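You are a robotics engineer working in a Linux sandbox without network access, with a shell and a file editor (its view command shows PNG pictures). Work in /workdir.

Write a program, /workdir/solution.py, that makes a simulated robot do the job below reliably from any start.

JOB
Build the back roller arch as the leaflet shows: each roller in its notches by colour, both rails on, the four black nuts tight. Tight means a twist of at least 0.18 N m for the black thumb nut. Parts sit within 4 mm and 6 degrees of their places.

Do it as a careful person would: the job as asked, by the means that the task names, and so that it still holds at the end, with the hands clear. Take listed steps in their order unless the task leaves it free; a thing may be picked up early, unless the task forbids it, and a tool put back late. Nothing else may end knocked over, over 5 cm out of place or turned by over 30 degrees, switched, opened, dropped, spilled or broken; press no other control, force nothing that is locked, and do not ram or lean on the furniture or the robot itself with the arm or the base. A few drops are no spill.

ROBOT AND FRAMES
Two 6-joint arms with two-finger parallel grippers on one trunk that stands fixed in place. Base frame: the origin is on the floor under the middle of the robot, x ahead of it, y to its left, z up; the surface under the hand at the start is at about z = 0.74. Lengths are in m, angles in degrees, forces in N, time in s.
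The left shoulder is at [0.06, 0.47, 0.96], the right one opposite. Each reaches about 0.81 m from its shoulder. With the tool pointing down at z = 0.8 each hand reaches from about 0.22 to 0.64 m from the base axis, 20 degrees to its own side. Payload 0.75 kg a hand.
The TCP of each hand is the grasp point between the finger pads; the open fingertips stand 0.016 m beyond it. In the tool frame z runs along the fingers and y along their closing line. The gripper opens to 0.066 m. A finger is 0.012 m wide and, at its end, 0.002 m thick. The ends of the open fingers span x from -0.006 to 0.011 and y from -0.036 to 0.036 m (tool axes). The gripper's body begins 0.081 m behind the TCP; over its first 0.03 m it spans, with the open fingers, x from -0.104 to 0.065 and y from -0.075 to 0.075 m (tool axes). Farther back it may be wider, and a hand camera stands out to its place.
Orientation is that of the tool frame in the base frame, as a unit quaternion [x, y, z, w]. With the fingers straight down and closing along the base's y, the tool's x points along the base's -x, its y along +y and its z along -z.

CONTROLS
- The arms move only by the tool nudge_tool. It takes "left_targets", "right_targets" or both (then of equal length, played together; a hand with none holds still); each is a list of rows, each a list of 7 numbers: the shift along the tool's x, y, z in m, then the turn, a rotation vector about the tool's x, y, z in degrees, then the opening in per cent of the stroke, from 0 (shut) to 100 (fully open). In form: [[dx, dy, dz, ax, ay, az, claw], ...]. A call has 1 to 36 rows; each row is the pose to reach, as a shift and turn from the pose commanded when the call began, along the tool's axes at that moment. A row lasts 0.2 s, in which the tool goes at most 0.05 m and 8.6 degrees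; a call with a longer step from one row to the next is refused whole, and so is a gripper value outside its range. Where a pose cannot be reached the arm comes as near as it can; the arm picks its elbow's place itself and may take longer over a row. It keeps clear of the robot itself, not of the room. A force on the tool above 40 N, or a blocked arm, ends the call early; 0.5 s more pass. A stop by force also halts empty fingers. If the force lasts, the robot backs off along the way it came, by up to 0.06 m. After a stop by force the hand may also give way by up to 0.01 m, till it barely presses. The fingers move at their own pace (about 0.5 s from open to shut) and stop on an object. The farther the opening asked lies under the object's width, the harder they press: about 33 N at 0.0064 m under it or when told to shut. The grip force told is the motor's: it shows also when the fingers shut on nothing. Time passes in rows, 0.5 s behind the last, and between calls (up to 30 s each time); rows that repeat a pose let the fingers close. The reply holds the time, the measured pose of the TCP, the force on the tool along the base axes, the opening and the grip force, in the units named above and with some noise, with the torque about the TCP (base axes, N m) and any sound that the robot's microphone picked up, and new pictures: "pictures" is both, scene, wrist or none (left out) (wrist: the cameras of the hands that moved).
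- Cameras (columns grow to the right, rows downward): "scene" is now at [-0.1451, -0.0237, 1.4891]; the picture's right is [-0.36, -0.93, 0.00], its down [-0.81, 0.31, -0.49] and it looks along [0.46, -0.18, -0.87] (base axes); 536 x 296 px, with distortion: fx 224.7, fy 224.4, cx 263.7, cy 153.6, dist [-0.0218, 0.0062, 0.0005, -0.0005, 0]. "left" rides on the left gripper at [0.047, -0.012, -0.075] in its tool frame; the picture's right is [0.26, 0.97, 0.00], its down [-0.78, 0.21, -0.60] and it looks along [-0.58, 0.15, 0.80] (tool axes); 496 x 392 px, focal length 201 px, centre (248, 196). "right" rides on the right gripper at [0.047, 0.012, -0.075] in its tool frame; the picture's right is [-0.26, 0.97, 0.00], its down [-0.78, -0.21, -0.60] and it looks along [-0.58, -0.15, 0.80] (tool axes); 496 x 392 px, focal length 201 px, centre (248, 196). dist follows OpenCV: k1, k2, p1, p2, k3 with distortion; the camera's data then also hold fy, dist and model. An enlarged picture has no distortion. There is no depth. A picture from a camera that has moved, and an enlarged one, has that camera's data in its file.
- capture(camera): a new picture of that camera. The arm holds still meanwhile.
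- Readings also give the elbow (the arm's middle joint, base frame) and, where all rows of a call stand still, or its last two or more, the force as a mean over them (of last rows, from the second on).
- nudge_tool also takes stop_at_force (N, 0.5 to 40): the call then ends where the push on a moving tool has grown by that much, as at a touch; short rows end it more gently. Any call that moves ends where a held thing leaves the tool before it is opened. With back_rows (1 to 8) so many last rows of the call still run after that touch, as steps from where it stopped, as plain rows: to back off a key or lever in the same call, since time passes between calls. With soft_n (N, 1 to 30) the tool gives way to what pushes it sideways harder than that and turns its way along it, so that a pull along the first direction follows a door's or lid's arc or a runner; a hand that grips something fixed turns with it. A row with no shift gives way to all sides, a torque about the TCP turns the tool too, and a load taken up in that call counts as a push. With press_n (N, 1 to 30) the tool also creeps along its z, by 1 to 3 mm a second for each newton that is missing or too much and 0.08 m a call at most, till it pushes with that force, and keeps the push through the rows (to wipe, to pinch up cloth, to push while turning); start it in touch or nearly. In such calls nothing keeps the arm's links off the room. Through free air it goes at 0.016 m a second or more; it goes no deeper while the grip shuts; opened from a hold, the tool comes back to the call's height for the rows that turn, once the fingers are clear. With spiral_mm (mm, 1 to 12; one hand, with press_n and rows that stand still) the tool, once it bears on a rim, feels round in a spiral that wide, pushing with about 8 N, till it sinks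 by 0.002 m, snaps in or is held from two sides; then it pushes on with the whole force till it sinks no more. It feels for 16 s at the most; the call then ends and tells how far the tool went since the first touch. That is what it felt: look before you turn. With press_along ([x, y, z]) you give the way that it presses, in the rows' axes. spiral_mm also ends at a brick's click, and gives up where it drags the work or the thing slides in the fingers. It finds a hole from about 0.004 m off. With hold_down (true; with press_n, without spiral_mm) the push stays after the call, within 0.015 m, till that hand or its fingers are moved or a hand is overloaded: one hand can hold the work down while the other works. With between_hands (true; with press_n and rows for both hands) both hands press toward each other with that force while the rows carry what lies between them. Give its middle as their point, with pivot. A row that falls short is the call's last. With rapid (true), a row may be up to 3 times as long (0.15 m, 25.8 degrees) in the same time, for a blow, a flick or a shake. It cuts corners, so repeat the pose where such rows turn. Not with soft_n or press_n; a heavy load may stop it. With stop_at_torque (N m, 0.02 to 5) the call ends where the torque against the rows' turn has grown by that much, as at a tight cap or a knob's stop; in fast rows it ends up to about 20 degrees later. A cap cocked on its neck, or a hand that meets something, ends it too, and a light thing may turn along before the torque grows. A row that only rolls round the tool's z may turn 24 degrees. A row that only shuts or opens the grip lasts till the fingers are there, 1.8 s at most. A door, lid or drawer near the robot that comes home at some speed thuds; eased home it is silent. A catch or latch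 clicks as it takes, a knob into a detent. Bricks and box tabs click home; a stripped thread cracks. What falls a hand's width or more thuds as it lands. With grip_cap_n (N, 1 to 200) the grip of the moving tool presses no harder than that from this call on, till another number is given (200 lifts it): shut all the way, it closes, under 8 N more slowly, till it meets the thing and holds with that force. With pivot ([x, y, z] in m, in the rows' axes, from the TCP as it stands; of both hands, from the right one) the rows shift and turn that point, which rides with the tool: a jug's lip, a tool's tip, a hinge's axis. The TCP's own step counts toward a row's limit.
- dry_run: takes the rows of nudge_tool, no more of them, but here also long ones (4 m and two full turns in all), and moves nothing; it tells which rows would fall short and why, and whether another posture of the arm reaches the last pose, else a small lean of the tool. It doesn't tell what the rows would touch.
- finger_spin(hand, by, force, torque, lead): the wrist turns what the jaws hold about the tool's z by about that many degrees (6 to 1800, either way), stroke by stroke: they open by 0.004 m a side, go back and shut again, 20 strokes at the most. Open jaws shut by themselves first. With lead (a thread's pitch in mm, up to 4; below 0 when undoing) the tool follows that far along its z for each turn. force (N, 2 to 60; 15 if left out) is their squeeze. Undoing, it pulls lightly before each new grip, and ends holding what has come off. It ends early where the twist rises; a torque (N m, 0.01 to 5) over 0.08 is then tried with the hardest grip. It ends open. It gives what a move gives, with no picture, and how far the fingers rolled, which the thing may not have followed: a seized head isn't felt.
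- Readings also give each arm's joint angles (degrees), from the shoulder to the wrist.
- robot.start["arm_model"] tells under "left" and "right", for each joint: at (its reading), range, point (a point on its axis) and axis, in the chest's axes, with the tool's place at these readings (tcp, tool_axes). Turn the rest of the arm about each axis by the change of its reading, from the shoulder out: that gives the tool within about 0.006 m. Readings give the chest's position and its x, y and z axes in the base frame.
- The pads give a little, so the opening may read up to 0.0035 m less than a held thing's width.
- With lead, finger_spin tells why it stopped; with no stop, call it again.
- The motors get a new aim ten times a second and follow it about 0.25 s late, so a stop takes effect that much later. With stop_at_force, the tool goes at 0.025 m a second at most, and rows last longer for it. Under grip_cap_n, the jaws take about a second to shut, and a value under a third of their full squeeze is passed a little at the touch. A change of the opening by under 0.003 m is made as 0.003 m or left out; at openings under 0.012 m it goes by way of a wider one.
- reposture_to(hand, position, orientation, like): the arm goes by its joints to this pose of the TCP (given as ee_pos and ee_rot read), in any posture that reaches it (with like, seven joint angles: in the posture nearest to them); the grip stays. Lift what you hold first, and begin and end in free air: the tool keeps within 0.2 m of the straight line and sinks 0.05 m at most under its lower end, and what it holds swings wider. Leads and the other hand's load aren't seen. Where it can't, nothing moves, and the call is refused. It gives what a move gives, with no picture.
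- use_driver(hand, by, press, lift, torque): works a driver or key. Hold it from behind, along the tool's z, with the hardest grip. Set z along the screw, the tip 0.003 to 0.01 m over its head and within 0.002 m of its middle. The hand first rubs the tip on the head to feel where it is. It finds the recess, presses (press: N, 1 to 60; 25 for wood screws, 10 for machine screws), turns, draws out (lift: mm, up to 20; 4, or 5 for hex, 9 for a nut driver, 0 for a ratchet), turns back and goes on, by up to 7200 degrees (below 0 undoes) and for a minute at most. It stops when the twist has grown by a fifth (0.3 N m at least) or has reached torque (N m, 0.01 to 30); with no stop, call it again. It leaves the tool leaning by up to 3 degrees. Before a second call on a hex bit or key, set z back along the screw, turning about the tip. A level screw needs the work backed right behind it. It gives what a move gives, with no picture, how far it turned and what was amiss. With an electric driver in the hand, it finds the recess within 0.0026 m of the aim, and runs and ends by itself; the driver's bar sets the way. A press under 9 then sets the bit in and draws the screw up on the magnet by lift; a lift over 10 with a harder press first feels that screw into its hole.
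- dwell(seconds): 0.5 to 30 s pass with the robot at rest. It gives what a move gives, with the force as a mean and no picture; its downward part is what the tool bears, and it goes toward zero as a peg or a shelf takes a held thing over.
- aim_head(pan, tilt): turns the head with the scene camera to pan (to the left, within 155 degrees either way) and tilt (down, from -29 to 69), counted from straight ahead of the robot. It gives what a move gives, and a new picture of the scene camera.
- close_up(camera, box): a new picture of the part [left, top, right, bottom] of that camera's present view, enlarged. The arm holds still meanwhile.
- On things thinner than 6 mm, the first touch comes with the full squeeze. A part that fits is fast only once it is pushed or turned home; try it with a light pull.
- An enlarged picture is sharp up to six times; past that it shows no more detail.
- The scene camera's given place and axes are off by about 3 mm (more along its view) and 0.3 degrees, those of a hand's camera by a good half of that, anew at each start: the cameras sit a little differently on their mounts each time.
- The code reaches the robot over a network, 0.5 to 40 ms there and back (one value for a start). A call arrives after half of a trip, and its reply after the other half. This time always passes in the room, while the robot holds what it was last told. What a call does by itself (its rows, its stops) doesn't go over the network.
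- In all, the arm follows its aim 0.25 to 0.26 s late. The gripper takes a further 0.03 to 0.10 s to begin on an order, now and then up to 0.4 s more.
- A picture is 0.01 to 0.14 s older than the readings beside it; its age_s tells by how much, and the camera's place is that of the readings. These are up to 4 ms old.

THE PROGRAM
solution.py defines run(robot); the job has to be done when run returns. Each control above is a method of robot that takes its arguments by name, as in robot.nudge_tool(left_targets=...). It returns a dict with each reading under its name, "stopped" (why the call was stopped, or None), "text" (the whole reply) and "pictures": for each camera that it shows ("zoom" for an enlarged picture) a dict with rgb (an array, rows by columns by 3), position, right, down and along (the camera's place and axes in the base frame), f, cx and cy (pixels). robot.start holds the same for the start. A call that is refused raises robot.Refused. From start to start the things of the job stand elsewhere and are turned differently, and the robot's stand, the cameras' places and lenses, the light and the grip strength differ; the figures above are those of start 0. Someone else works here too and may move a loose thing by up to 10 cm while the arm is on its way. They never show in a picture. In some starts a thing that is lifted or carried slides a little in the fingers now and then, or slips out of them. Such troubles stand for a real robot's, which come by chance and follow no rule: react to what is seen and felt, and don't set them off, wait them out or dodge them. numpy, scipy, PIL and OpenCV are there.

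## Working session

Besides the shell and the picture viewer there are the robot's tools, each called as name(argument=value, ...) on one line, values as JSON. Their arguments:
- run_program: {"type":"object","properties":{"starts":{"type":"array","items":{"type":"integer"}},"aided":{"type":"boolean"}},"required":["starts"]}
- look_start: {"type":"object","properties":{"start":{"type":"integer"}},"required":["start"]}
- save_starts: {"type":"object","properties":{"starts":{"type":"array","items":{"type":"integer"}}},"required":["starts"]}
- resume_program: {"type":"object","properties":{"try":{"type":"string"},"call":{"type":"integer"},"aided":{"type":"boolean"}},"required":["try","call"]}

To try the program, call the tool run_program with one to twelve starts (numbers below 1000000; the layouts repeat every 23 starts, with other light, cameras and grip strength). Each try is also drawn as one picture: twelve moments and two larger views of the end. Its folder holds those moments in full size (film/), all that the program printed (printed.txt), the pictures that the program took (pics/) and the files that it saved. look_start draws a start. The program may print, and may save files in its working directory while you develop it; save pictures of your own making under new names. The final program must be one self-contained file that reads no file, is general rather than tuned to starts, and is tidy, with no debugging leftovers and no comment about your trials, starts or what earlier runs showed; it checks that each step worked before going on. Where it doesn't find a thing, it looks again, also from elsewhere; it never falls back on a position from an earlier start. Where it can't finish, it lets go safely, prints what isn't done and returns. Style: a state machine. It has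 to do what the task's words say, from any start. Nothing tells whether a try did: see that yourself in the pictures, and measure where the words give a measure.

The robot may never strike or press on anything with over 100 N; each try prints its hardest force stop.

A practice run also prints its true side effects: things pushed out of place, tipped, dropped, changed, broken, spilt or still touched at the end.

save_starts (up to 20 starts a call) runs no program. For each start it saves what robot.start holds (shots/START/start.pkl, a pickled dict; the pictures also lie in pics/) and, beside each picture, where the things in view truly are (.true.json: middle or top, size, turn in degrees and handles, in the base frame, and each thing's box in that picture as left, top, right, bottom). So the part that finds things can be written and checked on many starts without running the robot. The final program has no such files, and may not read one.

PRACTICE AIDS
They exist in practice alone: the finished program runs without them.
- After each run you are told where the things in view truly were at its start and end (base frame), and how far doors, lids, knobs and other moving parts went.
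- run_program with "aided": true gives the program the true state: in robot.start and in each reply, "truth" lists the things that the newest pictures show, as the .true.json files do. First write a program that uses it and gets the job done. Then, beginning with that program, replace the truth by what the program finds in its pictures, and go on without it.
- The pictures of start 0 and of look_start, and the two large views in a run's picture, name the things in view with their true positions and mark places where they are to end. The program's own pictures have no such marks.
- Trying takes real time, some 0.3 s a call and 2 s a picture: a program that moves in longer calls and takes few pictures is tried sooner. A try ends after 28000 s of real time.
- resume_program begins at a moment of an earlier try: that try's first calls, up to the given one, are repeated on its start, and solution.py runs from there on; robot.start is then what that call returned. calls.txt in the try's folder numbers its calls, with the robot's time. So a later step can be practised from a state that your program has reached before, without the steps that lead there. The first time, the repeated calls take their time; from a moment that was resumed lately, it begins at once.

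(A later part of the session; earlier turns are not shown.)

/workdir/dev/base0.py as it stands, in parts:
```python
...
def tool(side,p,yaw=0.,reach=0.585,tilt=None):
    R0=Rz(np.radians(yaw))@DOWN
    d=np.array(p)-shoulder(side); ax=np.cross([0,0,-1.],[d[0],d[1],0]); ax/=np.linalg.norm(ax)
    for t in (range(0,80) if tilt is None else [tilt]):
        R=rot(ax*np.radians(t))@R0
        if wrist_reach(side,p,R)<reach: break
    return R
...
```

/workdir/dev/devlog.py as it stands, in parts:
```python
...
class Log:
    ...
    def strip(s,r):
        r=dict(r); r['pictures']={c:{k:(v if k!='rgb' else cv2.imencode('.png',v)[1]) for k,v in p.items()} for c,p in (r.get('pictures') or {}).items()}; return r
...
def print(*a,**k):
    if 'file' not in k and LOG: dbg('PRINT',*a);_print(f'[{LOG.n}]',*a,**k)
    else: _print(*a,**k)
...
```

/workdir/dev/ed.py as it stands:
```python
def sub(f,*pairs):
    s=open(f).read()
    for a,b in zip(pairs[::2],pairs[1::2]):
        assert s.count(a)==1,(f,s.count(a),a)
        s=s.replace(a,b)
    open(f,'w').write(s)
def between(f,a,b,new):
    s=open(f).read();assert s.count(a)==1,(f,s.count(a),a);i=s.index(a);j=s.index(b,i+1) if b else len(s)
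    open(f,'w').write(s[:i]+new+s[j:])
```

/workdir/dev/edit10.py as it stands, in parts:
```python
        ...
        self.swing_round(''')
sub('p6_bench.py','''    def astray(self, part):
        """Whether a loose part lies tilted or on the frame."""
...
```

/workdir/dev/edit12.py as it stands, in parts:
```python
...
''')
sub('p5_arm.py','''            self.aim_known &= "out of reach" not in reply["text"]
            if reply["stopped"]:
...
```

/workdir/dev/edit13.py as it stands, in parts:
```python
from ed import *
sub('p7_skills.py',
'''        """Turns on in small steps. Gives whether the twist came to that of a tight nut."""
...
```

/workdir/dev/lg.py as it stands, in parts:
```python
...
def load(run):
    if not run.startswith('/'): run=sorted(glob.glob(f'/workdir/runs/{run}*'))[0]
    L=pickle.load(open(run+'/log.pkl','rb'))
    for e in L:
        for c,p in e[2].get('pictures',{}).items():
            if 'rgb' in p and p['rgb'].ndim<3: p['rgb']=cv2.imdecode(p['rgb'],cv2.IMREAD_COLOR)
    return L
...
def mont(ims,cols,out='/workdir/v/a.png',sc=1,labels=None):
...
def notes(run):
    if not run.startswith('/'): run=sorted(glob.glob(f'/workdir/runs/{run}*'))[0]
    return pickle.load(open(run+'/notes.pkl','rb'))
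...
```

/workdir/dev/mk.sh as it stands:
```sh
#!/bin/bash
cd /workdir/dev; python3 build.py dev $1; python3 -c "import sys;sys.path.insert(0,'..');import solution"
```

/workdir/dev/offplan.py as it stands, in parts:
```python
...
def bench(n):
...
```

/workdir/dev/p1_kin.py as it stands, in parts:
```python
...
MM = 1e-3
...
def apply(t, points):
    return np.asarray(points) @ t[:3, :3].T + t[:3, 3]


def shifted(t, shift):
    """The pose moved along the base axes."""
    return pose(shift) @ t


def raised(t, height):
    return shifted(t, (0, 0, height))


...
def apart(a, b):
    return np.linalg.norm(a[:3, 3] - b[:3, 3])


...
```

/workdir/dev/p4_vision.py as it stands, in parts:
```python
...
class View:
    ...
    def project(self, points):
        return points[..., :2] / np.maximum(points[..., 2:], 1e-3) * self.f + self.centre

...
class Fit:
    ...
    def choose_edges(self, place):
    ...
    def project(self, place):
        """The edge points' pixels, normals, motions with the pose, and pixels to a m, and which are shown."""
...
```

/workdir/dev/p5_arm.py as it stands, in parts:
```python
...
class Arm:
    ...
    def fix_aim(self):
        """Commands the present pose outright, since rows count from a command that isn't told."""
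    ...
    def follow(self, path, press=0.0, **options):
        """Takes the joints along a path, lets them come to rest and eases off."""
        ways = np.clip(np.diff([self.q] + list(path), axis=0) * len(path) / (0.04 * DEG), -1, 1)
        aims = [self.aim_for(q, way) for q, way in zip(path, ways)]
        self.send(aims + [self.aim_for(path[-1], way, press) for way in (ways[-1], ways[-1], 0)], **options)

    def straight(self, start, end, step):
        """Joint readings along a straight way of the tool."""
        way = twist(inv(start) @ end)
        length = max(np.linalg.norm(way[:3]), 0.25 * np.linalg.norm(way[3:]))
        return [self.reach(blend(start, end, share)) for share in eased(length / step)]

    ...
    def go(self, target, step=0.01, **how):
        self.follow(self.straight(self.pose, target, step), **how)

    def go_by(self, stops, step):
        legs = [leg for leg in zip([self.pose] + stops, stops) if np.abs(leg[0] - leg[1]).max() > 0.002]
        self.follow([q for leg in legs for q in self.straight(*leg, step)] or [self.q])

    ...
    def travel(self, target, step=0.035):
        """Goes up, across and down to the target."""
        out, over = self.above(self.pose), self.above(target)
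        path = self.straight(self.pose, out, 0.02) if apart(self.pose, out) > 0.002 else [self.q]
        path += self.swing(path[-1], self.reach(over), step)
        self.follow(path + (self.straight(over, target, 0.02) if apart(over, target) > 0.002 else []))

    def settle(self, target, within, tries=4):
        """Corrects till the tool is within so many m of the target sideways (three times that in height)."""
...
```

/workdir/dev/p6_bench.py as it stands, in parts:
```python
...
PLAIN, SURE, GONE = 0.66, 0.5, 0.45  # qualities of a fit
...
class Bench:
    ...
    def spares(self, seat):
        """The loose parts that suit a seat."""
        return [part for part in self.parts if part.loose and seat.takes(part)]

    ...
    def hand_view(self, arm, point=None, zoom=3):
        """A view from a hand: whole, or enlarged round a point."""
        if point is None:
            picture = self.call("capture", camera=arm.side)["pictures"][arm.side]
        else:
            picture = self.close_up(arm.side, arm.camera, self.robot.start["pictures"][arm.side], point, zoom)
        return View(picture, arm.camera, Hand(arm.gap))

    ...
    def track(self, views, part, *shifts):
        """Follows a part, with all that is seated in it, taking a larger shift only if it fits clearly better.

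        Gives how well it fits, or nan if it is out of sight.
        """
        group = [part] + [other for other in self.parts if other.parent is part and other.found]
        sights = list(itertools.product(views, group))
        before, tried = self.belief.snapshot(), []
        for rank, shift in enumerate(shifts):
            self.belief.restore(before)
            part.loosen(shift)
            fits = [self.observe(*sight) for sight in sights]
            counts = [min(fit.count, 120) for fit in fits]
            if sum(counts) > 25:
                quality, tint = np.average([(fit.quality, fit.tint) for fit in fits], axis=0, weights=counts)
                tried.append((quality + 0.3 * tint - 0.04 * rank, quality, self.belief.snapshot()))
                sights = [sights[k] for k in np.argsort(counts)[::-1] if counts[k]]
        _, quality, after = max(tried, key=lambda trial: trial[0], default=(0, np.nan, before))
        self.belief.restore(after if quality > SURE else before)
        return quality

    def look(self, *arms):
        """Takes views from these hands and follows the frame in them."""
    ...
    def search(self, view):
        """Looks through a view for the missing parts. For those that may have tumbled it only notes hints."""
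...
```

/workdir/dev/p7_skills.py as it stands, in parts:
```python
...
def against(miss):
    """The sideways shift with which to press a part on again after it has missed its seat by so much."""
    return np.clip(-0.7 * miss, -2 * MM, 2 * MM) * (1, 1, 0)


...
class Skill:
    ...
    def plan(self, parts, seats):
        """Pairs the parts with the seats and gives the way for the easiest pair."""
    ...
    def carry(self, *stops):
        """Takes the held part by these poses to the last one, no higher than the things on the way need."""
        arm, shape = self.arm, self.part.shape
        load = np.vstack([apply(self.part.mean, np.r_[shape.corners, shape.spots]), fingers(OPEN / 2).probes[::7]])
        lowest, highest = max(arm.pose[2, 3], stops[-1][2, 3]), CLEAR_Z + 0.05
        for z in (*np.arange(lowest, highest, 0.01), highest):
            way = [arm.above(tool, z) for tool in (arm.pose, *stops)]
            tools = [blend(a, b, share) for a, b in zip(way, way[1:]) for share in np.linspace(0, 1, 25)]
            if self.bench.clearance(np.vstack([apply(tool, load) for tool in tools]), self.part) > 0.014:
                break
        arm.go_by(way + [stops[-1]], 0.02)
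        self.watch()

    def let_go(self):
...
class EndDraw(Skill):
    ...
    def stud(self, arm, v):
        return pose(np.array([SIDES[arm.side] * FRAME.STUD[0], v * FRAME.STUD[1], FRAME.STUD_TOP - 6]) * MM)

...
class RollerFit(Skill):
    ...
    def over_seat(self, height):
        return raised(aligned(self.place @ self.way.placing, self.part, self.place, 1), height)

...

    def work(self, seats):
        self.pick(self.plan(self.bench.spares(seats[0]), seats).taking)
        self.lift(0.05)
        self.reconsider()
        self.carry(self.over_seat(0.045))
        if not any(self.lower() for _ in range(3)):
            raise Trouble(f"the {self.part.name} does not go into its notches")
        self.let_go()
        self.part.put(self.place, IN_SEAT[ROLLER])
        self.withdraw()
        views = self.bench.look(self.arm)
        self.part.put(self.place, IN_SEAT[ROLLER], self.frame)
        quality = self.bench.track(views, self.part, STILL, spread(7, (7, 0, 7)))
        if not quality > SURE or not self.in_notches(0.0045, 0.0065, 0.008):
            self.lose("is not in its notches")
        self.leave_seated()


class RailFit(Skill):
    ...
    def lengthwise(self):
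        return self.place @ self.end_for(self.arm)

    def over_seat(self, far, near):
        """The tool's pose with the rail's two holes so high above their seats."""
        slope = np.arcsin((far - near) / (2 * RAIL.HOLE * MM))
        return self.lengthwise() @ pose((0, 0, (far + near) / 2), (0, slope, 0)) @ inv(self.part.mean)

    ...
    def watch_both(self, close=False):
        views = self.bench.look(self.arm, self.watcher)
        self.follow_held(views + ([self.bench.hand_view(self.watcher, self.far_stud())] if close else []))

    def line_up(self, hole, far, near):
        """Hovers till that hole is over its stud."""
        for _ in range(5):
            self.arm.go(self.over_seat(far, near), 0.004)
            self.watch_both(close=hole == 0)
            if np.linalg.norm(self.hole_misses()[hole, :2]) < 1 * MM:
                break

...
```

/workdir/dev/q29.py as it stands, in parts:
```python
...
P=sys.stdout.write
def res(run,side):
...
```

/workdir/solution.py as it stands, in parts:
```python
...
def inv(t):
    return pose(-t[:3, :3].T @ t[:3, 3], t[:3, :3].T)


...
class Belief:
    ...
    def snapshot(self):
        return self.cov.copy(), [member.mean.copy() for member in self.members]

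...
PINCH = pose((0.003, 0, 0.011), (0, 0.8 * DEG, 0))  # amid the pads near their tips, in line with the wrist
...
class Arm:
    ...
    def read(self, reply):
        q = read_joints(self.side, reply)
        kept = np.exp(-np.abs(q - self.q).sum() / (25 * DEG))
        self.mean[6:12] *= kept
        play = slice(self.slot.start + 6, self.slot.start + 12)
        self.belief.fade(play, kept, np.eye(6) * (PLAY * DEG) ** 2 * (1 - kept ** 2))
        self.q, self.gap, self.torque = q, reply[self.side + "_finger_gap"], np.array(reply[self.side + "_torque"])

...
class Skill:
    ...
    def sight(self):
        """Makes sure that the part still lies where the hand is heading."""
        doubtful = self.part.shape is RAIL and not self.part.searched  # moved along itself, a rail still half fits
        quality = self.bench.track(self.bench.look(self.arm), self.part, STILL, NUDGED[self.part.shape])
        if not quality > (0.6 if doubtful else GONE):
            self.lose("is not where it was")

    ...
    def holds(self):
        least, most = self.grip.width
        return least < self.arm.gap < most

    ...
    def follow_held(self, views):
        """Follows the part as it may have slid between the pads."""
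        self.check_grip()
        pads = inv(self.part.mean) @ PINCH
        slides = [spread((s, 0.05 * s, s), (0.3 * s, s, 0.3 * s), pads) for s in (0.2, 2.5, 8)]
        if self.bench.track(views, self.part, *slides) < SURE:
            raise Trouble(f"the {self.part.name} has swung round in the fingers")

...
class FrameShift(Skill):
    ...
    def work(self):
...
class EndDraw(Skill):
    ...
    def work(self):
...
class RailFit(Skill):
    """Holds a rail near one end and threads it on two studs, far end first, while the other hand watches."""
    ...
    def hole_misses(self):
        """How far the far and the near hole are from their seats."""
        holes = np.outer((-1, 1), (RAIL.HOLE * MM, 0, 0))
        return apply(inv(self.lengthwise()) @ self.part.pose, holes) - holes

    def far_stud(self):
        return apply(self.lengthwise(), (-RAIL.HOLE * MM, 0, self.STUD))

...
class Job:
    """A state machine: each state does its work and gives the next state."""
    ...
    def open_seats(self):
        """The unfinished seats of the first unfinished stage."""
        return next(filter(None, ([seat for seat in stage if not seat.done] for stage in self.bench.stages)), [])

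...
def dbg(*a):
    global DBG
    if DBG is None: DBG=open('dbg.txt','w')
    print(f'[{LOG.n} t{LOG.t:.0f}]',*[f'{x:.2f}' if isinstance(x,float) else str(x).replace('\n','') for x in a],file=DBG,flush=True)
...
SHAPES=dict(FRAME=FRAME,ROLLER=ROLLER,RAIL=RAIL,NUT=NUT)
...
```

```bash
cd /workdir/dev; cat > q30.py <<'EOF'
from q29 import *
for i,s,t in res('043_start304382','right'):
    for c in s:
        if 150<c[0]<265: P(f'{c[0]} {c[1].round(1)} {c[2].round(2)}\n')
L=pickle.load(open('/workdir/runs/043_start304382/log.pkl','rb'))
import collections
C=collections.Counter()
for e in L[1:]:
    for l in e[2].get('text','').split('\n'):
        if not l.startswith(('left_','right_','chest','t:','head')): C[''.join(ch for ch in l if not ch.isdigit())[:110]]+=1
for k,v in C.most_common(20): P(f'{v} {k}\n')
EOF
python3 q30.py
```

```text
173 [-2.7 -2.3  1.1  0.   0.1  0.4] [-0.5   0.13 -0.02  0.06 -0.03 -0.13]
175 [-1.1 -1.2  0.3  0.2  0.2  0. ] [-0.2   0.14 -0.19 -0.03  0.3  -0.19]
177 [-0.8 -0.7 -0.1  0.1 -0.2  0.1] [-0.05 -0.01 -0.   -0.24  0.01  0.19]
178 [-0.9 -0.7 -0.2  0.2 -0.1  0.1] [-0.05  0.   -0.06 -0.24  0.11  0.19]
179 [-1.1  0.3 -2.   0.   0.1 -0.1] [-0.08 -0.02 -0.43  0.04  0.53 -0.18]
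180 [ 0.  -1.3 -0.8 -0.1  0.1 -0.1] [-0.16 -0.26  0.26  0.15 -0.01 -0.3 ]
181 [-1.1 -2.  -0.3  0.   0.1  0.4] [-0.3  -0.11  0.13  0.08  0.04  0.02]
183 [-1.3 -1.5 -1.2  0.  -0.1 -0.2] [-0.23 -0.21  0.08 -0.07  0.11 -0.39]
184 [-0.2 -0.7 -0.2  0.2  0.1  0.2] [-0.04 -0.01 -0.05 -0.1   0.24  0.27]
185 [-0.4 -0.4 -0.7  0.2  0.   0.1] [-0.03 -0.01 -0.16 -0.1   0.34  0.17]
186 [ 1.3 -1.5  0.5  0.3  0.3 -0.2] [-0.02 -0.07  0.23  0.05  0.21 -0.25]
188 [ 0.2 -1.4  0.1  0.1  0.3  0.2] [-0.14  0.07 -0.08 -0.    0.33  0.1 ]
190 [-0.3 -1.1 -0.  -0.   0.3  0.1] [-0.19  0.14 -0.23  0.14  0.4  -0.13]
191 [ 1.4 -1.1  1.1  0.4  0.4 -0.2] [ 0.07  0.15 -0.07 -0.34  0.41  0.06]
193 [-0.5 -0.7  0.9  0.1  0.1  0.1] [-0.07  0.2  -0.17 -0.07  0.07  0.1 ]
195 [ 1.2 -1.8  1.7  0.1  0.4 -0.1] [-0.15  0.19  0.09  0.18  0.2  -0.36]
197 [-2.1 -0.8 -0.1 -0.1  0.   0.2] [-0.23  0.28 -0.49  0.09  0.27  0.01]
199 [-0.1  0.5 -1.2 -0.2 -0.3  0.3] [-0.01 -0.2  -0.1   0.18 -0.05  0.32]
245 [ 0.2 -2.2  1.5 -0.   0.2  0.2] [-0.45  0.16  0.14  0.19 -0.16 -0.42]
247 [ 0.7 -0.1  0.4  0.   0.2  0.4] [-0.    0.08 -0.02  0.14  0.18  0.23]
249 [-1.   0.3 -1.1  0.1  0.3 -0. ] [-0.   -0.02 -0.45  0.26  0.78 -0.31]
251 [-1.   0.7 -1.2  0.   0.3 -0. ] [ 0.   -0.01 -0.49  0.43  0.81 -0.42]
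252 [ 0.3 -0.8 -0.2  0.2  0.1  0.3] [-0.04 -0.04 -0.   -0.16  0.2   0.34]
254 [ 2.  -0.5 -4.9  0.4 -0.   0.1] [-0.28 -0.7   0.01 -0.11  0.34 -0.1 ]
255 [ 2.7 -1.2  0.1 -0.3  0.1  0.5] [-0.3   0.3  -0.53 -0.05  0.55  0.22]
261 [ 2.1 -1.4  1.7 -0.1  0.1  0.1] [-0.22  0.39 -0.38 -0.11  0.16 -0.07]
264 [ 1.9 -0.4 -0.5 -0.1  0.1 -0.1] [-0.2  -0.04 -0.01 -0.02  0.15 -0.27]
543 right joints allow a turn about the tool's z of: [., -.]
507 taken
386 left joints allow a turn about the tool's z of: [., -.]
110 . times; it has an f, cx and cy of its own
2 stopped in row  (left hand): the torque grew by the amount asked; the commanded pose is now the measured one
2 stopped in row  (right hand): the torque grew by the amount asked; the commanded pose is now the measured one
1 stopped in row  (right hand): the held thing left the tool; the commanded pose is now the measured one
1 stopped in row  (left hand): the held thing left the tool; the commanded pose is now the measured one
```

```bash
cd /workdir/dev; cp ../solution.py /tmp/sol_old.py; python3 - <<'EOF'
from ed import *
f='p6_bench.py'
sub(f,'''            counts = [min(fit.count, 120) for fit in fits]
            if sum(counts) > 25:
                quality, tint = np.average([(fit.quality, fit.tint) for fit in fits], axis=0, weights=counts)
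''','''            weights = [min(fit.count, 120) * (4 if view.camera.parent is part.parent else 1)
                       for fit, (view, _) in zip(fits, sights)]
            if sum(fit.count for fit in fits) > 25:
                quality, tint = np.average([(fit.quality, fit.tint) for fit in fits], axis=0, weights=weights)
''','''np.argsort(counts)[::-1] if counts[k]]''','''np.argsort(weights)[::-1] if weights[k]]''',
'''        Gives how well it fits, or nan if it is out of sight.
''','''        The view of the hand that holds it counts most. Gives how well it fits, or nan if it is out of sight.
''')
EOF
./mk.sh; cp ../solution.py /tmp/sol_new.py
cat > rp.py <<'EOF'
"""rp.py module runs : replays the rail tracking on recorded pictures"""
import sys,importlib,glob,os,re
sys.path.insert(0,'/tmp')
S=importlib.import_module(sys.argv[1]);globals().update({k:v for k,v in vars(S).items() if not k.startswith('__')})
import pickle
from lg import load,notes
P=sys.stdout.write
S.dbg=S.say=lambda *a:None
class Lg: n=0;t=0;notes=[]
S.LOG=Lg
class End(Exception): pass
class R:
    class Refused(Exception): pass
    def __init__(s,L,i): s.L,s.i,s.start=L,i,L[0][2]
    def __getattr__(s,name):
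        def f(**kw):
            if name=='reposture_to' and s.L[s.i+1][0]!=name: return s.L[s.i][2]
            if name=='nudge_tool':
                if s.L[s.i+1][0] not in(name,'reposture_to'): return dict(s.L[s.i][2],stopped=None,text='')
                while s.L[s.i+1][0] in(name,'reposture_to'): s.i+=1
                return s.L[s.i][2]
            if s.L[s.i+1][0] in('nudge_tool','reposture_to'):
                while s.L[s.i+1][0] in('nudge_tool','reposture_to'): s.i+=1
                for a in s.bench.arms.values(): a.read(s.L[s.i][2])
            s.i+=1
            if s.L[s.i][0]!=name: raise End(f'mismatch {s.i}')
            return s.L[s.i][2]
        return f
class U(pickle.Unpickler):
    def find_class(s,m,n): return getattr(S,n) if hasattr(S,n) and not m.startswith(('numpy','collections','builtins')) else super().find_class(m,n)
    def persistent_load(s,k): return s.robot if k=='robot' else getattr(S,k[6:]) if k.startswith('class ') else S.SHAPES[k]
def stop(s): raise End('watcher')
S.RailFit.watch_both=stop
verbose=len(sys.argv)>3
for pat in sys.argv[2].split(','):
  for run in sorted(glob.glob(f'/workdir/runs/{pat}*')):
    lines=open(run+'/dbg.txt').read().split('\n')
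    starts=[int(l[1:].split()[0]) for l in lines if re.search(r'plan (far|near) rail',l)]
    L=load(run);J={n[1]:n[2] for n in notes(run) if n[0]=='job'}
    for c in starts:
        if c not in J: continue
        r=R(L,c);u=U(io.BytesIO(zlib.decompress(J[c])));u.robot=r;job=Job.__new__(Job);job.__dict__=u.load();b=r.__dict__['bench']=job.bench
        for p in b.parts: p.__dict__.setdefault('searched',[])
        sk=RailFit(b)
        try: sk.work(job.open_seats())
        except End as e:
            if 'watcher' not in str(e): P(f'{os.path.basename(run)} {c} {e}\n');continue
        except Trouble as e: P(f'{os.path.basename(run)} {c} trouble {e}\n');continue
        i=r.i+1;xs=[];ms=[];qs=[];side=sk.arm.side
        while i<len(L):
            name,kw,rep=L[i]
            if name in('nudge_tool','reposture_to'):
                for a in b.arms.values(): a.read(rep)
                if not sk.holds() or rep['stopped'] or rep[side+'_finger_force']<5: break
                i+=1;continue
            if name!='capture' or L[i+1][0]!='capture': break
            r.i=i-1
            try:
                views=b.look(sk.arm,sk.watcher)
                if L[r.i+1][0]=='close_up': views.append(b.hand_view(sk.watcher,sk.far_stud()))
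                sk.follow_held(views)
            except Trouble as e: P(f'   {r.i} trouble {e}\n')
            except End as e: break
            i=r.i+1
            xs.append((inv(PINCH)@sk.part.mean@sk.grip.tool@PINCH)[:3,3]*1000);ms.append(sk.hole_misses().ravel()*1000);qs.append([x[3] for x in Lg.notes if x[0]=='track'][-1])
            if verbose: P(f'{r.i} {qs[-1]:.2f} {xs[-1].round(1)} {ms[-1].round(1)}\n')
            Lg.notes.clear()
        if len(xs)>1: P(f'{os.path.basename(run)} {c} n {len(xs)} jump {np.abs(np.diff(xs,axis=0)).max():.1f} qmin {min(qs):.2f} last {ms[-1].round(1)}\n')
        sys.stdout.flush()
EOF
OMP_NUM_THREADS=1 python3 rp.py sol_new 043_start440664 v 2>&1 | tail -75
```

```text
043_start440664 206 trouble the rail does not come free
```

```bash
cd /workdir/dev; python3 - <<'EOF'
from ed import *
between('rp.py',"            if name=='nudge_tool':\n","            if s.L[s.i+1][0] in('nudge_tool','reposture_to'):",'''            if name=='nudge_tool':
                claw=lambda k:[(key,v[0][6]) for key,v in k.items() if key.endswith('_targets')]
                j=s.i+1
                while s.L[j][0] in(name,'reposture_to'):
                    if s.L[j][0]==name and claw(s.L[j][1])==claw(kw): s.i=j;return s.L[j][2]
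                    if claw(kw)[0][1]!=0 and s.L[j][0]==name and claw(s.L[j][1])[0][1]==0: break
                    j+=1
                while 'left_ee_pos' not in s.L[s.i][2] and 0: pass
                return dict(stopped=None,text='')
''')
sub('rp.py',"return s.L[s.i][2]\n            if name=='nudge_tool'","return {}\n            if name=='nudge_tool'")
EOF
OMP_NUM_THREADS=1 python3 rp.py sol_new 043_start440664 v 2>&1 | tail -75
```

```text
Traceback (most recent call last):
  File "/workdir/dev/rp.py", line 50, in <module>
    try: sk.work(job.open_seats())
         ~~~~~~~^^^^^^^^^^^^^^^^^^
  File "/tmp/sol_new.py", line 1785, in work
    self.fit()
    ~~~~~~~~^^
  File "/tmp/sol_new.py", line 1795, in fit
    self.watch_both(close=True)
    ~~~~~~~~~~~~~~~^^^^^^^^^^^^
TypeError: stop() got an unexpected keyword argument 'close'
```

```bash
cd /workdir/dev; sed -i 's/^def stop(s):/def stop(s,**k):/' rp.py; OMP_NUM_THREADS=1 python3 rp.py sol_new 043_start440664 v 2>&1 | tail -75
```

```text
224 0.64 [-1.5 -0.2  1.1] [-0.7 -1.1 61.7 -0.7 -3.6 59. ]
227 0.65 [-1.5 -0.2  1.4] [ 0.3  1.1 38.1  0.3 -0.1 35.6]
231 0.59 [-1.4 -0.2  1.5] [-0.3  0.2 33.2 -0.3  2.5 28.5]
235 0.62 [-1.4 -0.2  1.8] [ 0.  -1.2 30.6 -0.   0.3 27.9]
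239 0.57 [-1.5 -0.2  1.8] [ 0.3  2.6 33.8  0.2  2.  29.5]
243 0.63 [-1.4 -0.2  1.9] [-0.4 -0.7 30.9 -0.4  1.2 27.6]
246 0.67 [-1.5 -0.2  2. ] [-0.  -0.4 21.3 -0.1  1.5 25.9]
249 0.66 [-1.5 -0.2  2. ] [ 0.   0.1 19.3 -0.   1.  25.5]
252 0.74 [-1.4 -0.2  1.9] [-0.  -0.8 10.5 -0.   1.1 12.3]
255 0.67 [-1.3 -0.2  1.8] [ 0.5 -0.   8.1  0.5  1.   5.2]
258 0.63 [-1.3 -0.2  1.9] [ 1.  -1.6  2.6  1.  -0.7  4.5]
261 0.60 [-1.3 -0.2  1.7] [ 1.3 -2.2  2.1  1.3 -0.9  4.9]
264 0.74 [-1.9 -0.1  2.1] [ 0.2 -2.4 13.2 -0.2 -4.3 28.9]
268 0.70 [-1.9 -0.   1.8] [-0.  -2.4 17.8 -0.2 -2.3 28. ]
272 0.66 [-2.3 -0.1  1.7] [-0.7 -2.8 28.5 -0.7  1.6 30.4]
276 0.65 [-2.3 -0.1  1.7] [-1.6 -2.6 28.4 -1.7  1.  33.9]
280 0.62 [-2.4 -0.1  1.8] [-1.4 -1.2 26.2 -1.4  1.2 31.9]
284 0.64 [-2.3 -0.1  1.9] [-1.2 -2.2 23.1 -1.2 -0.5 28.3]
287 0.70 [-2.1 -0.1  1.7] [-0.5 -2.2 18.3 -0.6 -6.  26.4]
290 0.70 [-2.  -0.1  1.6] [-0.  -2.8 16.9 -0.1 -4.9 23.3]
293 0.72 [-2.  -0.2  1.9] [ 0.5 -1.7  9.3  0.2 -5.6 22.9]
296 0.74 [-2.2 -0.2  2.1] [-0.  -2.2  9.8 -0.7 -7.3 30.7]
300 0.68 [-2.6 -0.1  1.9] [-1.2 -3.  23.4 -1.3  0.7 31.3]
304 0.68 [-2.4 -0.3  4.2] [ 0.9 -1.5 -4.7 -1.  -1.2 31.2]
308 0.68 [-2.3 -0.2  3.3] [ 0.2 -1.5 11.5 -0.5  0.  32.3]
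312 0.69 [-2.3 -0.2  3.1] [-1.9  0.3 26.1 -2.1  0.1 36.8]
315 0.66 [-2.2 -0.2  3. ] [-1.9  1.  16.3 -2.4  0.3 34.2]
318 0.65 [-2.1 -0.2  3. ] [-1.1  1.1 10.2 -2.   0.9 33.3]
321 0.71 [-2.3 -0.2  2.9] [ 0.4 -0.8  9.8 -0.   0.8 26. ]
324 0.67 [-2.3 -0.2  2.9] [ 0.2  0.4  8.1  0.2  1.3 13.4]
327 0.65 [-2.3 -0.2  3.1] [ 0.1 -0.2  2.9  0.1  1.2  4.4]
330 0.62 [-2.7 -0.2  3.3] [-0.2 -0.9  3.4 -0.2 -1.   3.7]
333 0.73 [-2.8 -0.2  3. ] [-0.7 -1.8 11.9 -1.4 -5.  34.2]
337 0.66 [-2.9 -0.1  2.7] [-0.9 -2.8 28.9 -0.9 -1.1 31.1]
341 0.64 [-3.  -0.1  2.6] [-1.1 -2.6 28.8 -1.2 -0.1 32.2]
345 0.61 [-3.  -0.1  2.6] [-1.1 -0.7 30.6 -1.1 -1.  31.1]
349 0.69 [-2.5 -0.2  2.8] [ 0.1 -1.2 15.8 -0.3 -1.8 32.1]
353 0.71 [-2.5 -0.2  2.8] [ 0.2  0.  15.7 -0.2 -1.  31.5]
356 0.66 [-2.5 -0.2  2.9] [ 0.1 -0.   3.1 -0.8 -0.6 28.4]
359 0.68 [-2.5 -0.2  2.9] [ 0.2  0.3  1.  -0.8  0.9 26.2]
362 0.70 [-2.5 -0.2  3. ] [ 0.1 -0.1  1.5 -0.9 -1.  27.2]
365 0.70 [-2.5 -0.1  2.9] [ 0.1 -0.2  1.4 -0.9 -0.5 26.5]
368 0.72 [-2.5 -0.1  2.9] [ 0.4 -0.1  1.3 -0.6 -0.6 26.3]
371 0.73 [-2.4 -0.1  2.8] [ 0.4 -0.3  1.5 -0.5 -0.4 26.5]
374 0.70 [-2.3 -0.1  2.7] [ 0.6 -0.3 -0.6  0.3 -0.7 13.8]
377 0.65 [-2.2 -0.1  2.8] [ 0.5  0.2 -3.9  0.4 -0.4  6.3]
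380 0.72 [-2.6 -0.2  3.3] [-0.  -1.2  2.3 -1.3 -3.5 30.8]
384 0.75 [-2.5 -0.1  3. ] [ 0.  -0.4 13.6 -0.5  0.1 33.3]
388 0.71 [-2.5 -0.1  2.9] [-0.9 -1.1 23.1 -0.9  0.8 28.7]
392 0.72 [-2.5 -0.1  2.8] [-0.8 -0.4 23.4 -0.9  0.9 29. ]
395 0.69 [-2.3 -0.1  3. ] [ 0.6  2.4 14.5  0.4  1.3 27.4]
398 0.66 [-2.1 -0.1  3.1] [ 0.2  2.4  7.7 -0.3  0.2 25.6]
401 0.69 [-2.  -0.2  3.1] [ 0.3  3.3  7.1 -0.2  1.9 25.4]
404 0.62 [-1.9 -0.2  3.2] [ 0.7  2.5  3.8  0.1  0.1 23.1]
407 0.66 [-2.  -0.2  3.1] [-0.6  1.3  5.7 -0.7  1.2 13.2]
410 0.72 [-2.7 -0.1  2.8] [ 0.2 -2.2 13.3 -0.2 -3.4 30. ]
413 0.72 [-2.7 -0.1  2.5] [ 0.4 -2.3 12.6  0.1 -3.5 24.6]
416 0.70 [-2.7 -0.1  2.6] [ 0.4 -2.3 12.7  0.2 -2.9 24.4]
419 0.70 [-2.6 -0.1  2.5] [ 0.5 -2.2 12.6  0.4 -2.3 21.2]
422 0.68 [-2.7 -0.1  2.3] [ 0.6 -2.1 12.4  0.4 -2.  22.1]
425 0.62 [-2.5 -0.1  2.4] [ 0.7 -3.8  0.1  0.6 -2.4  9.5]
428 0.71 [-2.7 -0.1  2. ] [ 1.1 -2.2  8.4  0.6 -4.9 25.5]
431 0.68 [-2.7 -0.1  1.9] [ 1.  -2.2  8.6  0.6 -5.9 24.2]
434 0.69 [-3.1 -0.2  2.7] [ 0.6 -2.6  9.   0.3 -8.6 20.7]
437 0.71 [-3.3 -0.2  2.3] [ 0.2 -3.9 17.1  0.2 -8.3 20.7]
440 0.72 [-3.3 -0.2  2.2] [ 0.7 -2.2  9.1  0.4 -7.1 21.3]
443 0.73 [-3.5 -0.2  1.5] [-0.1 -2.8 21.  -0.1 -3.4 20.3]
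446 0.57 [-3.9 -0.2  1.2] [ 1.  -4.4 24.4  0.4 -4.6  5. ]
043_start440664 206 n 68 jump 2.3 qmin 0.57 last [ 1.  -4.4 24.4  0.4 -4.6  5. ]
```

```bash
cd /workdir/dev; python3 - <<'EOF'
from ed import *
sub('rp.py',"            Lg.notes.clear()\n","""            if verbose and r.i in eval(sys.argv[3]):
                for v in views[1:]:
                    f=b.fit(v,sk.part);f.choose_edges(inv(v.camera.pose)@sk.part.pose);px,_,_,_,sh=f.project(inv(v.camera.pose)@sk.part.pose)
                    im=np.clip((pic(L,v.n)['rgb']/255.)**.7*300,0,255).astype(np.uint8)
                    if v is views[1]:
                        c=v.project(apply(inv(v.camera.pose),sk.far_stud())).astype(int)-(83,40);im=cv2.resize(im[c[1]:c[1]+130,c[0]:c[0]+165],None,fx=3,fy=3,interpolation=cv2.INTER_CUBIC);px=(px-c)*3
                    for q in px[sh]-.5: cv2.circle(im,(int(q[0]*16),int(q[1]*16)),10,(0,255,0),-1,cv2.LINE_AA,4)
                    IM.append(im)
                    P(f'      {[(x[1],round(float(x[3]),2),x[4]) for x in Lg.notes if x[0]=="fit" and x[2]=="rail"]}\\n')
            Lg.notes.clear()
""","verbose=len","IM=[];from lg import pic,mont\nverbose=len")
open('rp.py','a').write("if IM: mont(IM,3,f'/workdir/v/{sys.argv[1]}.png',0.8)\n")
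EOF
for m in old new; do OMP_NUM_THREADS=1 python3 rp.py sol_$m 043_start440664 "[243,249]" 2>&1 | head -12 | cut -c1-220 > /tmp/$m.txt & done; wait; sleep 45; cat /tmp/old.txt /tmp/new.txt; ls -la ../v/sol_*.png
```

```text
224 0.67 [-1.6 -0.3  1.8] [-0.6 -0.7 53.7 -0.7 -3.4 58.7]
227 0.63 [-0.6  0.3 -1.1] [ 1.7  0.6 29.2  1.6 -1.6 38.4]
231 0.70 [-0.7  0.3 -0.2] [ 0.8 -0.8 22.9  0.7  1.  30.7]
235 0.75 [-0.9  0.3  0.3] [ 0.9 -2.  22.4  0.8 -0.9 29.9]
239 0.70 [-0.9  0.2  0.4] [ 1.2  2.6 25.3  1.2  0.8 31.4]
243 0.69 [-1.   0.2  0.6] [ 0.5 -0.7 22.8  0.4  0.1 29.4]
      [(241, 0.68, 47), (242, 0.6, 217), (243, 0.83, 80), (242, 0.7, 216), (243, 0.66, 80), (241, 0.22, 41), (242, 0.74, 216), (243, 0.68, 77), (241, 0.22, 37)]
      [(241, 0.68, 47), (242, 0.6, 217), (243, 0.83, 80), (242, 0.7, 216), (243, 0.66, 80), (241, 0.22, 41), (242, 0.74, 216), (243, 0.68, 77), (241, 0.22, 37)]
246 0.69 [-1.3  0.1  1.5] [ 0.6 -0.9 13.3  0.3  0.7 27. ]
249 0.58 [-1.3  0.   1.6] [ 0.8  0.5 11.2  0.4  0.2 26.6]
      [(248, 0.71, 47), (249, 0.53, 220), (249, 0.58, 218), (248, 0.7, 46), (249, 0.69, 216), (248, 0.32, 28)]
252 0.81 [-1.3  0.   1.4] [ 0.4 -0.9  6.5  0.3  0.5 13.1]
224 0.64 [-1.5 -0.2  1.1] [-0.7 -1.1 61.7 -0.7 -3.6 59. ]
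227 0.65 [-1.5 -0.2  1.4] [ 0.3  1.1 38.1  0.3 -0.1 35.6]
231 0.59 [-1.4 -0.2  1.5] [-0.3  0.2 33.2 -0.3  2.5 28.5]
235 0.62 [-1.4 -0.2  1.8] [ 0.  -1.2 30.6 -0.   0.3 27.9]
239 0.57 [-1.5 -0.2  1.8] [ 0.3  2.6 33.8  0.2  2.  29.5]
243 0.63 [-1.4 -0.2  1.9] [-0.4 -0.7 30.9 -0.4  1.2 27.6]
      [(241, 0.78, 46), (242, 0.52, 177), (243, 0.43, 81), (241, 0.78, 108), (242, 0.42, 208), (243, 0.21, 52), (241, 0.79, 109), (242, 0.46, 212), (243, 0.2, 51)]
      [(241, 0.78, 46), (242, 0.52, 177), (243, 0.43, 81), (241, 0.78, 108), (242, 0.42, 208), (243, 0.21, 52), (241, 0.79, 109), (242, 0.46, 212), (243, 0.2, 51)]
246 0.67 [-1.5 -0.2  2. ] [-0.  -0.4 21.3 -0.1  1.5 25.9]
249 0.66 [-1.5 -0.2  2. ] [ 0.   0.1 19.3 -0.   1.  25.5]
      [(248, 0.76, 46), (249, 0.52, 189), (248, 0.74, 88), (249, 0.48, 205), (248, 0.76, 92), (249, 0.46, 190)]
252 0.74 [-1.4 -0.2  1.9] [-0.  -0.8 10.5 -0.   1.1 12.3]
-rw-r--r-- 1 agent agent 423509 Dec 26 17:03 ../v/sol_new.png
-rw-r--r-- 1 agent agent 422942 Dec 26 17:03 ../v/sol_old.png
```

```bash
cd /workdir/dev; python3 -c "
import cv2,numpy as np
cv2.imwrite('/workdir/v/a.png',np.vstack([cv2.imread('/workdir/v/sol_old.png'),cv2.imread('/workdir/v/sol_new.png')]))"
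```

```text
(no output)
```

View /workdir/v/a.png

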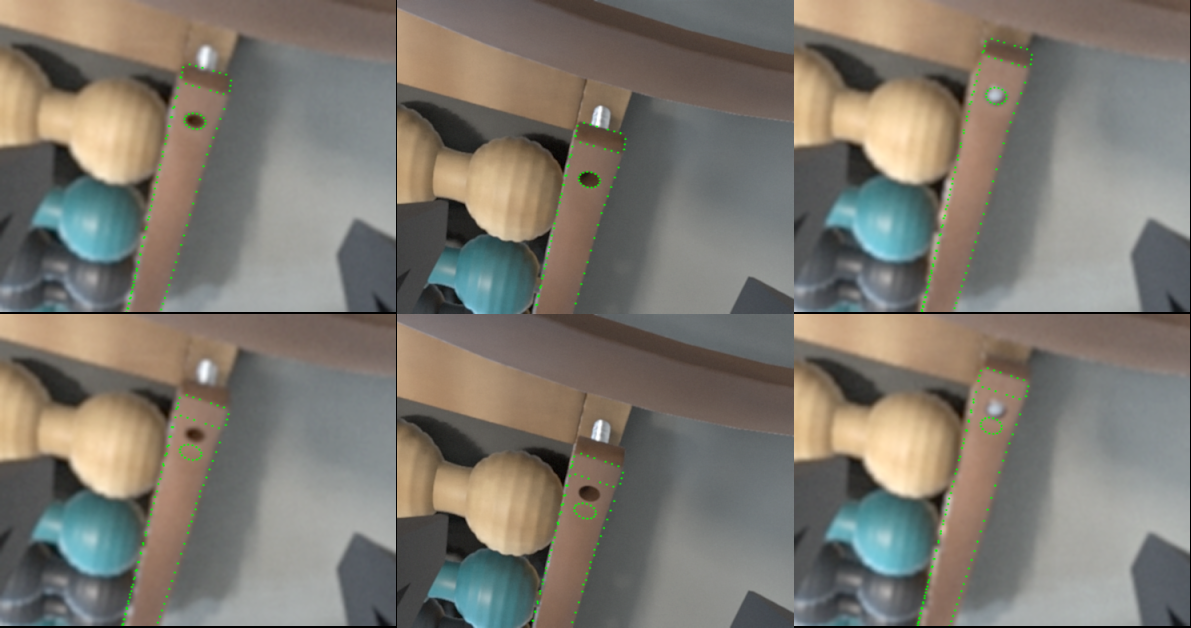

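```bash
cd /workdir/dev; cp old/v42/p6_bench.py p6_bench.py; python3 - <<'EOF'
from ed import *
f='p6_bench.py'
sub(f,'''                quality, tint = np.average([(fit.quality, fit.tint) for fit in fits], axis=0, weights=counts)
                tried.append((quality + 0.3 * tint - 0.04 * rank, quality, self.belief.snapshot()))
''','''                quality, tint = np.average([(fit.quality, fit.tint) for fit in fits], axis=0, weights=counts)
                denial = sum(max(0, PLAIN - fit.quality) for fit in fits if fit.view.camera.parent is part.parent)
                tried.append((quality + 0.3 * tint - 0.04 * rank - denial, quality, self.belief.snapshot()))
''',
'''        Gives how well it fits, or nan if it is out of sight.
''','''        The hand that holds it must see that shift too. Gives how well it fits, or nan if it is out of sight.
''')
sub('rp.py',"qs.append([x[3] for x in Lg.notes if x[0]=='track'][-1])","qs.append([x[3] for x in Lg.notes if x[0]=='track'][-1])\n            if len(views)>2:\n                sn=b.belief.snapshot();cq.append(b.fit(views[2],sk.part).quality)",
"xs=[];ms=[];","xs=[];cq=[];ms=[];","qmin {min(qs):.2f}","qmin {min(qs):.2f} close {np.mean(cq):.2f} {min(cq):.2f} bad {sum(q<.55 for q in cq)}")
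EOF
./mk.sh; cp ../solution.py /tmp/sol_new.py;  OMP_NUM_THREADS=1 python3 rp.py sol_new 043_start440664 "[]" 2>&1 | cut -c1-120 | awk 'NR<16||NR%4==0'; for m in old new; do (OMP_NUM_THREADS=1 nohup python3 rp.py sol_$m 043,040,038,035 > /tmp/$m.txt 2>&1 &) ; done; sleep 400; wc -l /tmp/old.txt /tmp/new.txt
```

```text
224 0.67 [-1.6 -0.3  1.8] [-0.6 -0.7 53.7 -0.7 -3.4 58.7]
227 0.63 [-0.6  0.3 -1.1] [ 1.7  0.6 29.2  1.6 -1.6 38.4]
231 0.70 [-0.7  0.3 -0.2] [ 0.8 -0.8 22.9  0.7  1.  30.7]
235 0.75 [-0.9  0.3  0.3] [ 0.9 -2.  22.4  0.8 -0.9 29.9]
239 0.70 [-0.9  0.2  0.4] [ 1.2  2.6 25.3  1.2  0.8 31.4]
243 0.69 [-1.   0.2  0.6] [ 0.5 -0.7 22.8  0.4  0.1 29.4]
246 0.69 [-1.3  0.1  1.5] [ 0.6 -0.9 13.3  0.3  0.7 27. ]
249 0.58 [-1.3  0.   1.6] [ 0.8  0.5 11.2  0.4  0.2 26.6]
252 0.81 [-1.3  0.   1.4] [ 0.4 -0.9  6.5  0.3  0.5 13.1]
255 0.59 [-1.3  0.   1.4] [ 0.9 -0.1  3.4  0.9  0.4  5.9]
258 0.75 [-1.1  0.1 -0. ] [ 1.2 -0.8  9.5  1.2 -1.4  5.9]
261 0.74 [-1.1  0.1 -0.3] [ 1.6 -0.7  2.4  1.5 -1.6  6.8]
264 0.71 [-1.7  0.1  1.5] [ 1.3 -1.8  4.4  0.3 -4.8 30.1]
268 0.64 [-1.9  0.1  1.3] [ 0.  -2.6 17.4 -0.2 -2.9 28.1]
272 0.61 [-2.3 -0.   1.1] [-0.6 -2.8 28.5 -0.6  1.3 30.9]
276 0.58 [-2.3 -0.   1. ] [-1.4 -2.6 27.9 -1.4  0.7 34.5]
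290 0.65 [-2.  -0.   1.3] [ 0.6 -2.3  8.7  0.2 -5.2 24.1]
304 0.62 [-2.9 -0.3  3.3] [-0.9 -2.2 12.1 -1.5 -0.9 31.4]
318 0.57 [-2.6 -0.2  3.4] [-2.   1.  17.8 -2.3  1.1 33.2]
330 0.70 [-1.4 -0.   2.2] [ 1.8 -1.2  8.6  1.8 -1.2  4.7]
345 0.52 [-3.1 -0.1  3.3] [-0.6 -0.8 24.  -0.7 -1.1 31.7]
359 0.59 [-3.3 -0.2  3.9] [-1.4 -2.1 11.3 -1.7  1.4 25.8]
371 0.53 [-3.4 -0.3  4. ] [-1.4 -2.3 12.4 -1.7  0.3 25.6]
384 0.61 [-2.7 -0.2  3.4] [ 0.2 -0.2 13.8 -0.4  0.4 33.7]
398 0.56 [-2.3 -0.1  3. ] [ 0.1  2.  14.1 -0.2  0.  26.2]
410 0.76 [-2.7 -0.1  2.6] [ 0.4 -2.2 14.5  0.  -3.6 30.8]
422 0.69 [-2.6  0.   1.8] [ 1.  -2.1 12.5  0.8 -1.9 23.2]
434 0.69 [-2.7  0.1  0.9] [ 1.5 -2.   8.8  1.1 -8.7 23.1]
446 0.55 [-3.9 -0.   0.9] [ 0.9 -4.3 24.6  0.4 -1.2  5.8]
  37 /tmp/old.txt
  37 /tmp/new.txt
  74 total
```

```bash
cd /workdir/dev; python3 - <<'EOF'
from ed import *
f='p5_arm.py'
sub(f,'''        self.follow(path + (self.straight(over, target, 0.02) if apart(over, target) > 0.002 else []))
''','''        self.follow(path + (self.straight(over, target, 0.02) if apart(over, target) > 0.002 else []))
        self.aim_known = False  # the reckoning may drift on a long way
''')
f='p7_skills.py'
sub(f,'''        arm.go_by(way + [stops[-1]], 0.02)
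''','''        arm.go_by(way + [stops[-1]], 0.02)
        arm.fix_aim()
''')
between(f,'    def line_up(self, hole, far, near):','    def work(self, seats):\n        way = self.plan(self.bench.spares(seats[0]), seats)\n        self.part.put','''    def steer(self, far, near, aside=np.zeros(3), close=False):
        """Takes the holes to these heights and looks. A rail that seems far off may hang on a stud: it rises first."""
        far_miss, near_miss = self.hole_misses()
        if np.linalg.norm(far_miss[:2]) > 7 * MM:
            self.arm.go(raised(self.arm.pose, 0.05 - near_miss[2]), 0.005)
            self.watch_both(close=True)
        self.arm.go(shifted(self.over_seat(far, near), aside), 0.004)
        self.watch_both(close)

    def line_up(self, hole, far, near):
        """Hovers till that hole is over its stud."""
        for _ in range(5):
            self.steer(far, near, close=hole == 0)
            if np.linalg.norm(self.hole_misses()[hole, :2]) < 1 * MM:
                break

    def press_on(self, hole, far, near):
        """Lowers the rail, slides it on the stud's end if need be, and gives whether that hole went over the stud."""
        aside = np.zeros(3)
        for _ in range(3):
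            self.steer(far, near, aside)
            miss = self.hole_misses()[hole]
            if miss[2] < self.STUD - 3 * MM:
                return np.linalg.norm(miss[:2]) < 2.5 * MM
            aside = against(self.lengthwise()[:3, :3] @ miss)
        return False

    def thread(self):
        """Gives whether both holes went over their studs."""
        self.steer(0.029, 0.034)
        self.line_up(0, 0.024, 0.030)
        self.seat.tried = True
        if not self.press_on(0, 0.012, 0.026):
            return False
        for _ in range(3):
            self.line_up(1, 0.009, 0.024)
            if self.press_on(1, 0.006, 0.011):
                return self.press_on(0, 0.002, 0.003)
        return False

''')
EOF
cat > q31.py <<'EOF'
import glob,re,os,numpy as np
for pat in ('035','038','040','043'):
    out=[]
    for run in sorted(glob.glob(f'/workdir/runs/{pat}*')):
        n=None;big=0
        for l in open(run+'/dbg.txt'):
            if re.search(r'plan (far|near) rail',l): n=0;big=0
            elif n is not None and 'follow_held' in l:
                n+=1;m=np.array(l.split('miss')[1].strip(' []\n').split(),float)
                if n>3 and len(m)==6 and np.hypot(*m[:2])>7: big+=1
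            elif n is not None and ('SEATED' in l or 'Trouble' in l): out.append(f"{n}{'' if 'SEATED' in l else 'x'}{'!'*min(big,3)}");n=None
    print(pat,' '.join(out))
EOF
python3 q31.py; sleep 420; wc -l /tmp/old.txt /tmp/new.txt; pgrep -f rp.py
```

```text
035 23 17 14 9 13 9 11 10 9 10 10 10 12 13 13 11 12 18 11 21 15 10 10 14
038 12 19 14 11 13 14 19 9 14 12 17 11 15 10 12 14 11 31x! 9 13 12 9 15 12 9
040 13 11 10 11 18 9 0x 21 26 11 12 9 13 0x 0x 0x 0x 12 0x 14 13 0x 13 13 12 13 13 13 21!! 10 13
043 15 12 11 9 10 14 13 9 45x 48x! 9 41x 15 9 12 26 14 9 11 70x!!! 9 14 11 12 13 15
  37 /tmp/old.txt
  37 /tmp/new.txt
  74 total
```

```bash
tail -4 /tmp/new.txt | cut -c1-200; paste -d'\n' /tmp/old.txt /tmp/new.txt | grep " n " | awk '{k=$1" "$2; if(k==pk){ if($6!=j||($10-c)^2>0.0004||$13!=b) print p"\n"$0} pk=k;p=$0;j=$6;c=$10;b=$13}' | cut -c1-140; grep -c " n " /tmp/new.txt
```

```text
  File "/tmp/sol_new.py", line 1162, in hand_view
    picture = self.call("capture", camera=arm.side)["pictures"][arm.side]
              ~~~~~~~~~~~~~~~~~~~~~~~~~~~~~~~~~~~~~~~~~~~~~~~~~^^^^^^^^^^
KeyError: 'right'
043_start255531 255 n 7 jump 0.2 qmin 0.62 close 0.73 0.72 bad 0 last [-0.2 -0.1  3.2 -0.2 -0.   5. ]
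043_start255531 255 n 7 jump 0.3 qmin 0.62 close 0.73 0.72 bad 0 last [-0.1 -0.   3.1 -0.1  0.3  5. ]
043_start278434 289 n 12 jump 0.3 qmin 0.66 close 0.86 0.78 bad 0 last [ 0.1  0.1  4.6  0.1 -0.5  6.3]
043_start278434 289 n 12 jump 0.6 qmin 0.55 close 0.65 0.34 bad 2 last [ 0.   0.   4.7  0.  -0.8  5.9]
043_start301367 226 n 11 jump 2.3 qmin 0.64 close 0.80 0.76 bad 0 last [-0.7 -2.1 10.5 -0.8 -0.6  4.4]
043_start301367 226 n 11 jump 0.7 qmin 0.59 close 0.77 0.71 bad 0 last [-0.5 -1.7  2.6 -0.5 -0.7  5.1]
043_start301367 284 n 7 jump 0.4 qmin 0.61 close 0.84 0.83 bad 0 last [ 0.   0.1  5.7  0.  -0.5  7.4]
043_start301367 284 n 7 jump 2.7 qmin 0.61 close 0.84 0.83 bad 0 last [ 0.8 -0.   5.   0.8 -0.4 10. ]
043_start304382 243 n 43 jump 0.9 qmin 0.74 close 0.87 0.84 bad 0 last [ 1.2  5.5 20.7  1.1  1.8 28.5]
043_start304382 243 n 43 jump 1.0 qmin 0.73 close 0.87 0.84 bad 0 last [ 1.2  5.5 20.7  1.1  1.8 28.5]
10
```

```bash
cd /workdir/dev; python3 - <<'EOF'
from ed import *
sub('p6_bench.py','denial = sum(max(0, PLAIN - fit.quality) for fit in fits if fit.view.camera.parent is part.parent)','denied = any(fit.count and fit.quality < SURE for fit in fits if fit.view.camera.parent is part.parent)',
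'- 0.04 * rank - denial,','- 0.04 * rank - 0.2 * denied,')
sub('rp.py',"        except Trouble as e: P(f'{os.path.basename(run)} {c} trouble {e}\\n');continue","        except Exception as e: P(f'{os.path.basename(run)} {c} trouble {e}\\n');continue",
"            except End as e: break","            except (End,KeyError) as e: break")
EOF
./mk.sh; cp ../solution.py /tmp/sol_new.py;  OMP_NUM_THREADS=1 python3 rp.py sol_new 043_start440664 "[]" 2>&1 | cut -c1-120 | awk '(NR>8&&NR<14)||NR%8==0'; for m in old new; do (OMP_NUM_THREADS=1 nohup python3 rp.py sol_$m 043,040,038,035 > /tmp/$m.txt 2>&1 &) ; done; sleep 500; wc -l /tmp/old.txt /tmp/new.txt; pgrep -f rp.py
```

```text
249 0.58 [-1.3  0.   1.6] [ 0.8  0.5 11.2  0.4  0.2 26.6]
252 0.81 [-1.3  0.   1.4] [ 0.4 -0.9  6.5  0.3  0.5 13.1]
255 0.69 [-2.   0.1 -2.5] [ 0.6 -0.1  4.3  0.5  0.4 10.1]
258 0.73 [-1.   0.2 -0.4] [ 1.4 -0.4  5.6  1.4 -1.5  6.6]
261 0.74 [-1.1  0.2 -0.2] [ 1.6 -0.6  2.8  1.5 -1.6  6.8]
264 0.71 [-1.7  0.1  1.5] [ 1.3 -1.8  4.4  0.3 -4.8 30. ]
276 0.63 [-2.8 -0.3  3.1] [-1.2 -2.1 14.4 -1.8  1.1 33.6]
304 0.62 [-2.9 -0.3  3.4] [-0.9 -2.2 12.1 -1.5 -0.9 31.4]
330 0.78 [-27.8   0.    5.1] [-24.3  -3.   18.3 -24.5  -1.3   9. ]
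359 0.59 [-3.3 -0.2  4. ] [-1.4 -2.1 11.4 -1.7  1.4 25.8]
384 0.76 [-2.2  0.1  2.5] [ 1.2 -0.4 12.9  0.5 -0.1 34.7]
410 0.76 [-2.6 -0.   2.6] [ 0.6 -2.1 13.5  0.1 -3.6 30.9]
434 0.69 [-2.7  0.1  1. ] [ 1.4 -2.1  8.9  1.1 -8.7 23.1]
  33 /tmp/old.txt
  23 /tmp/new.txt
  56 total
12526
```

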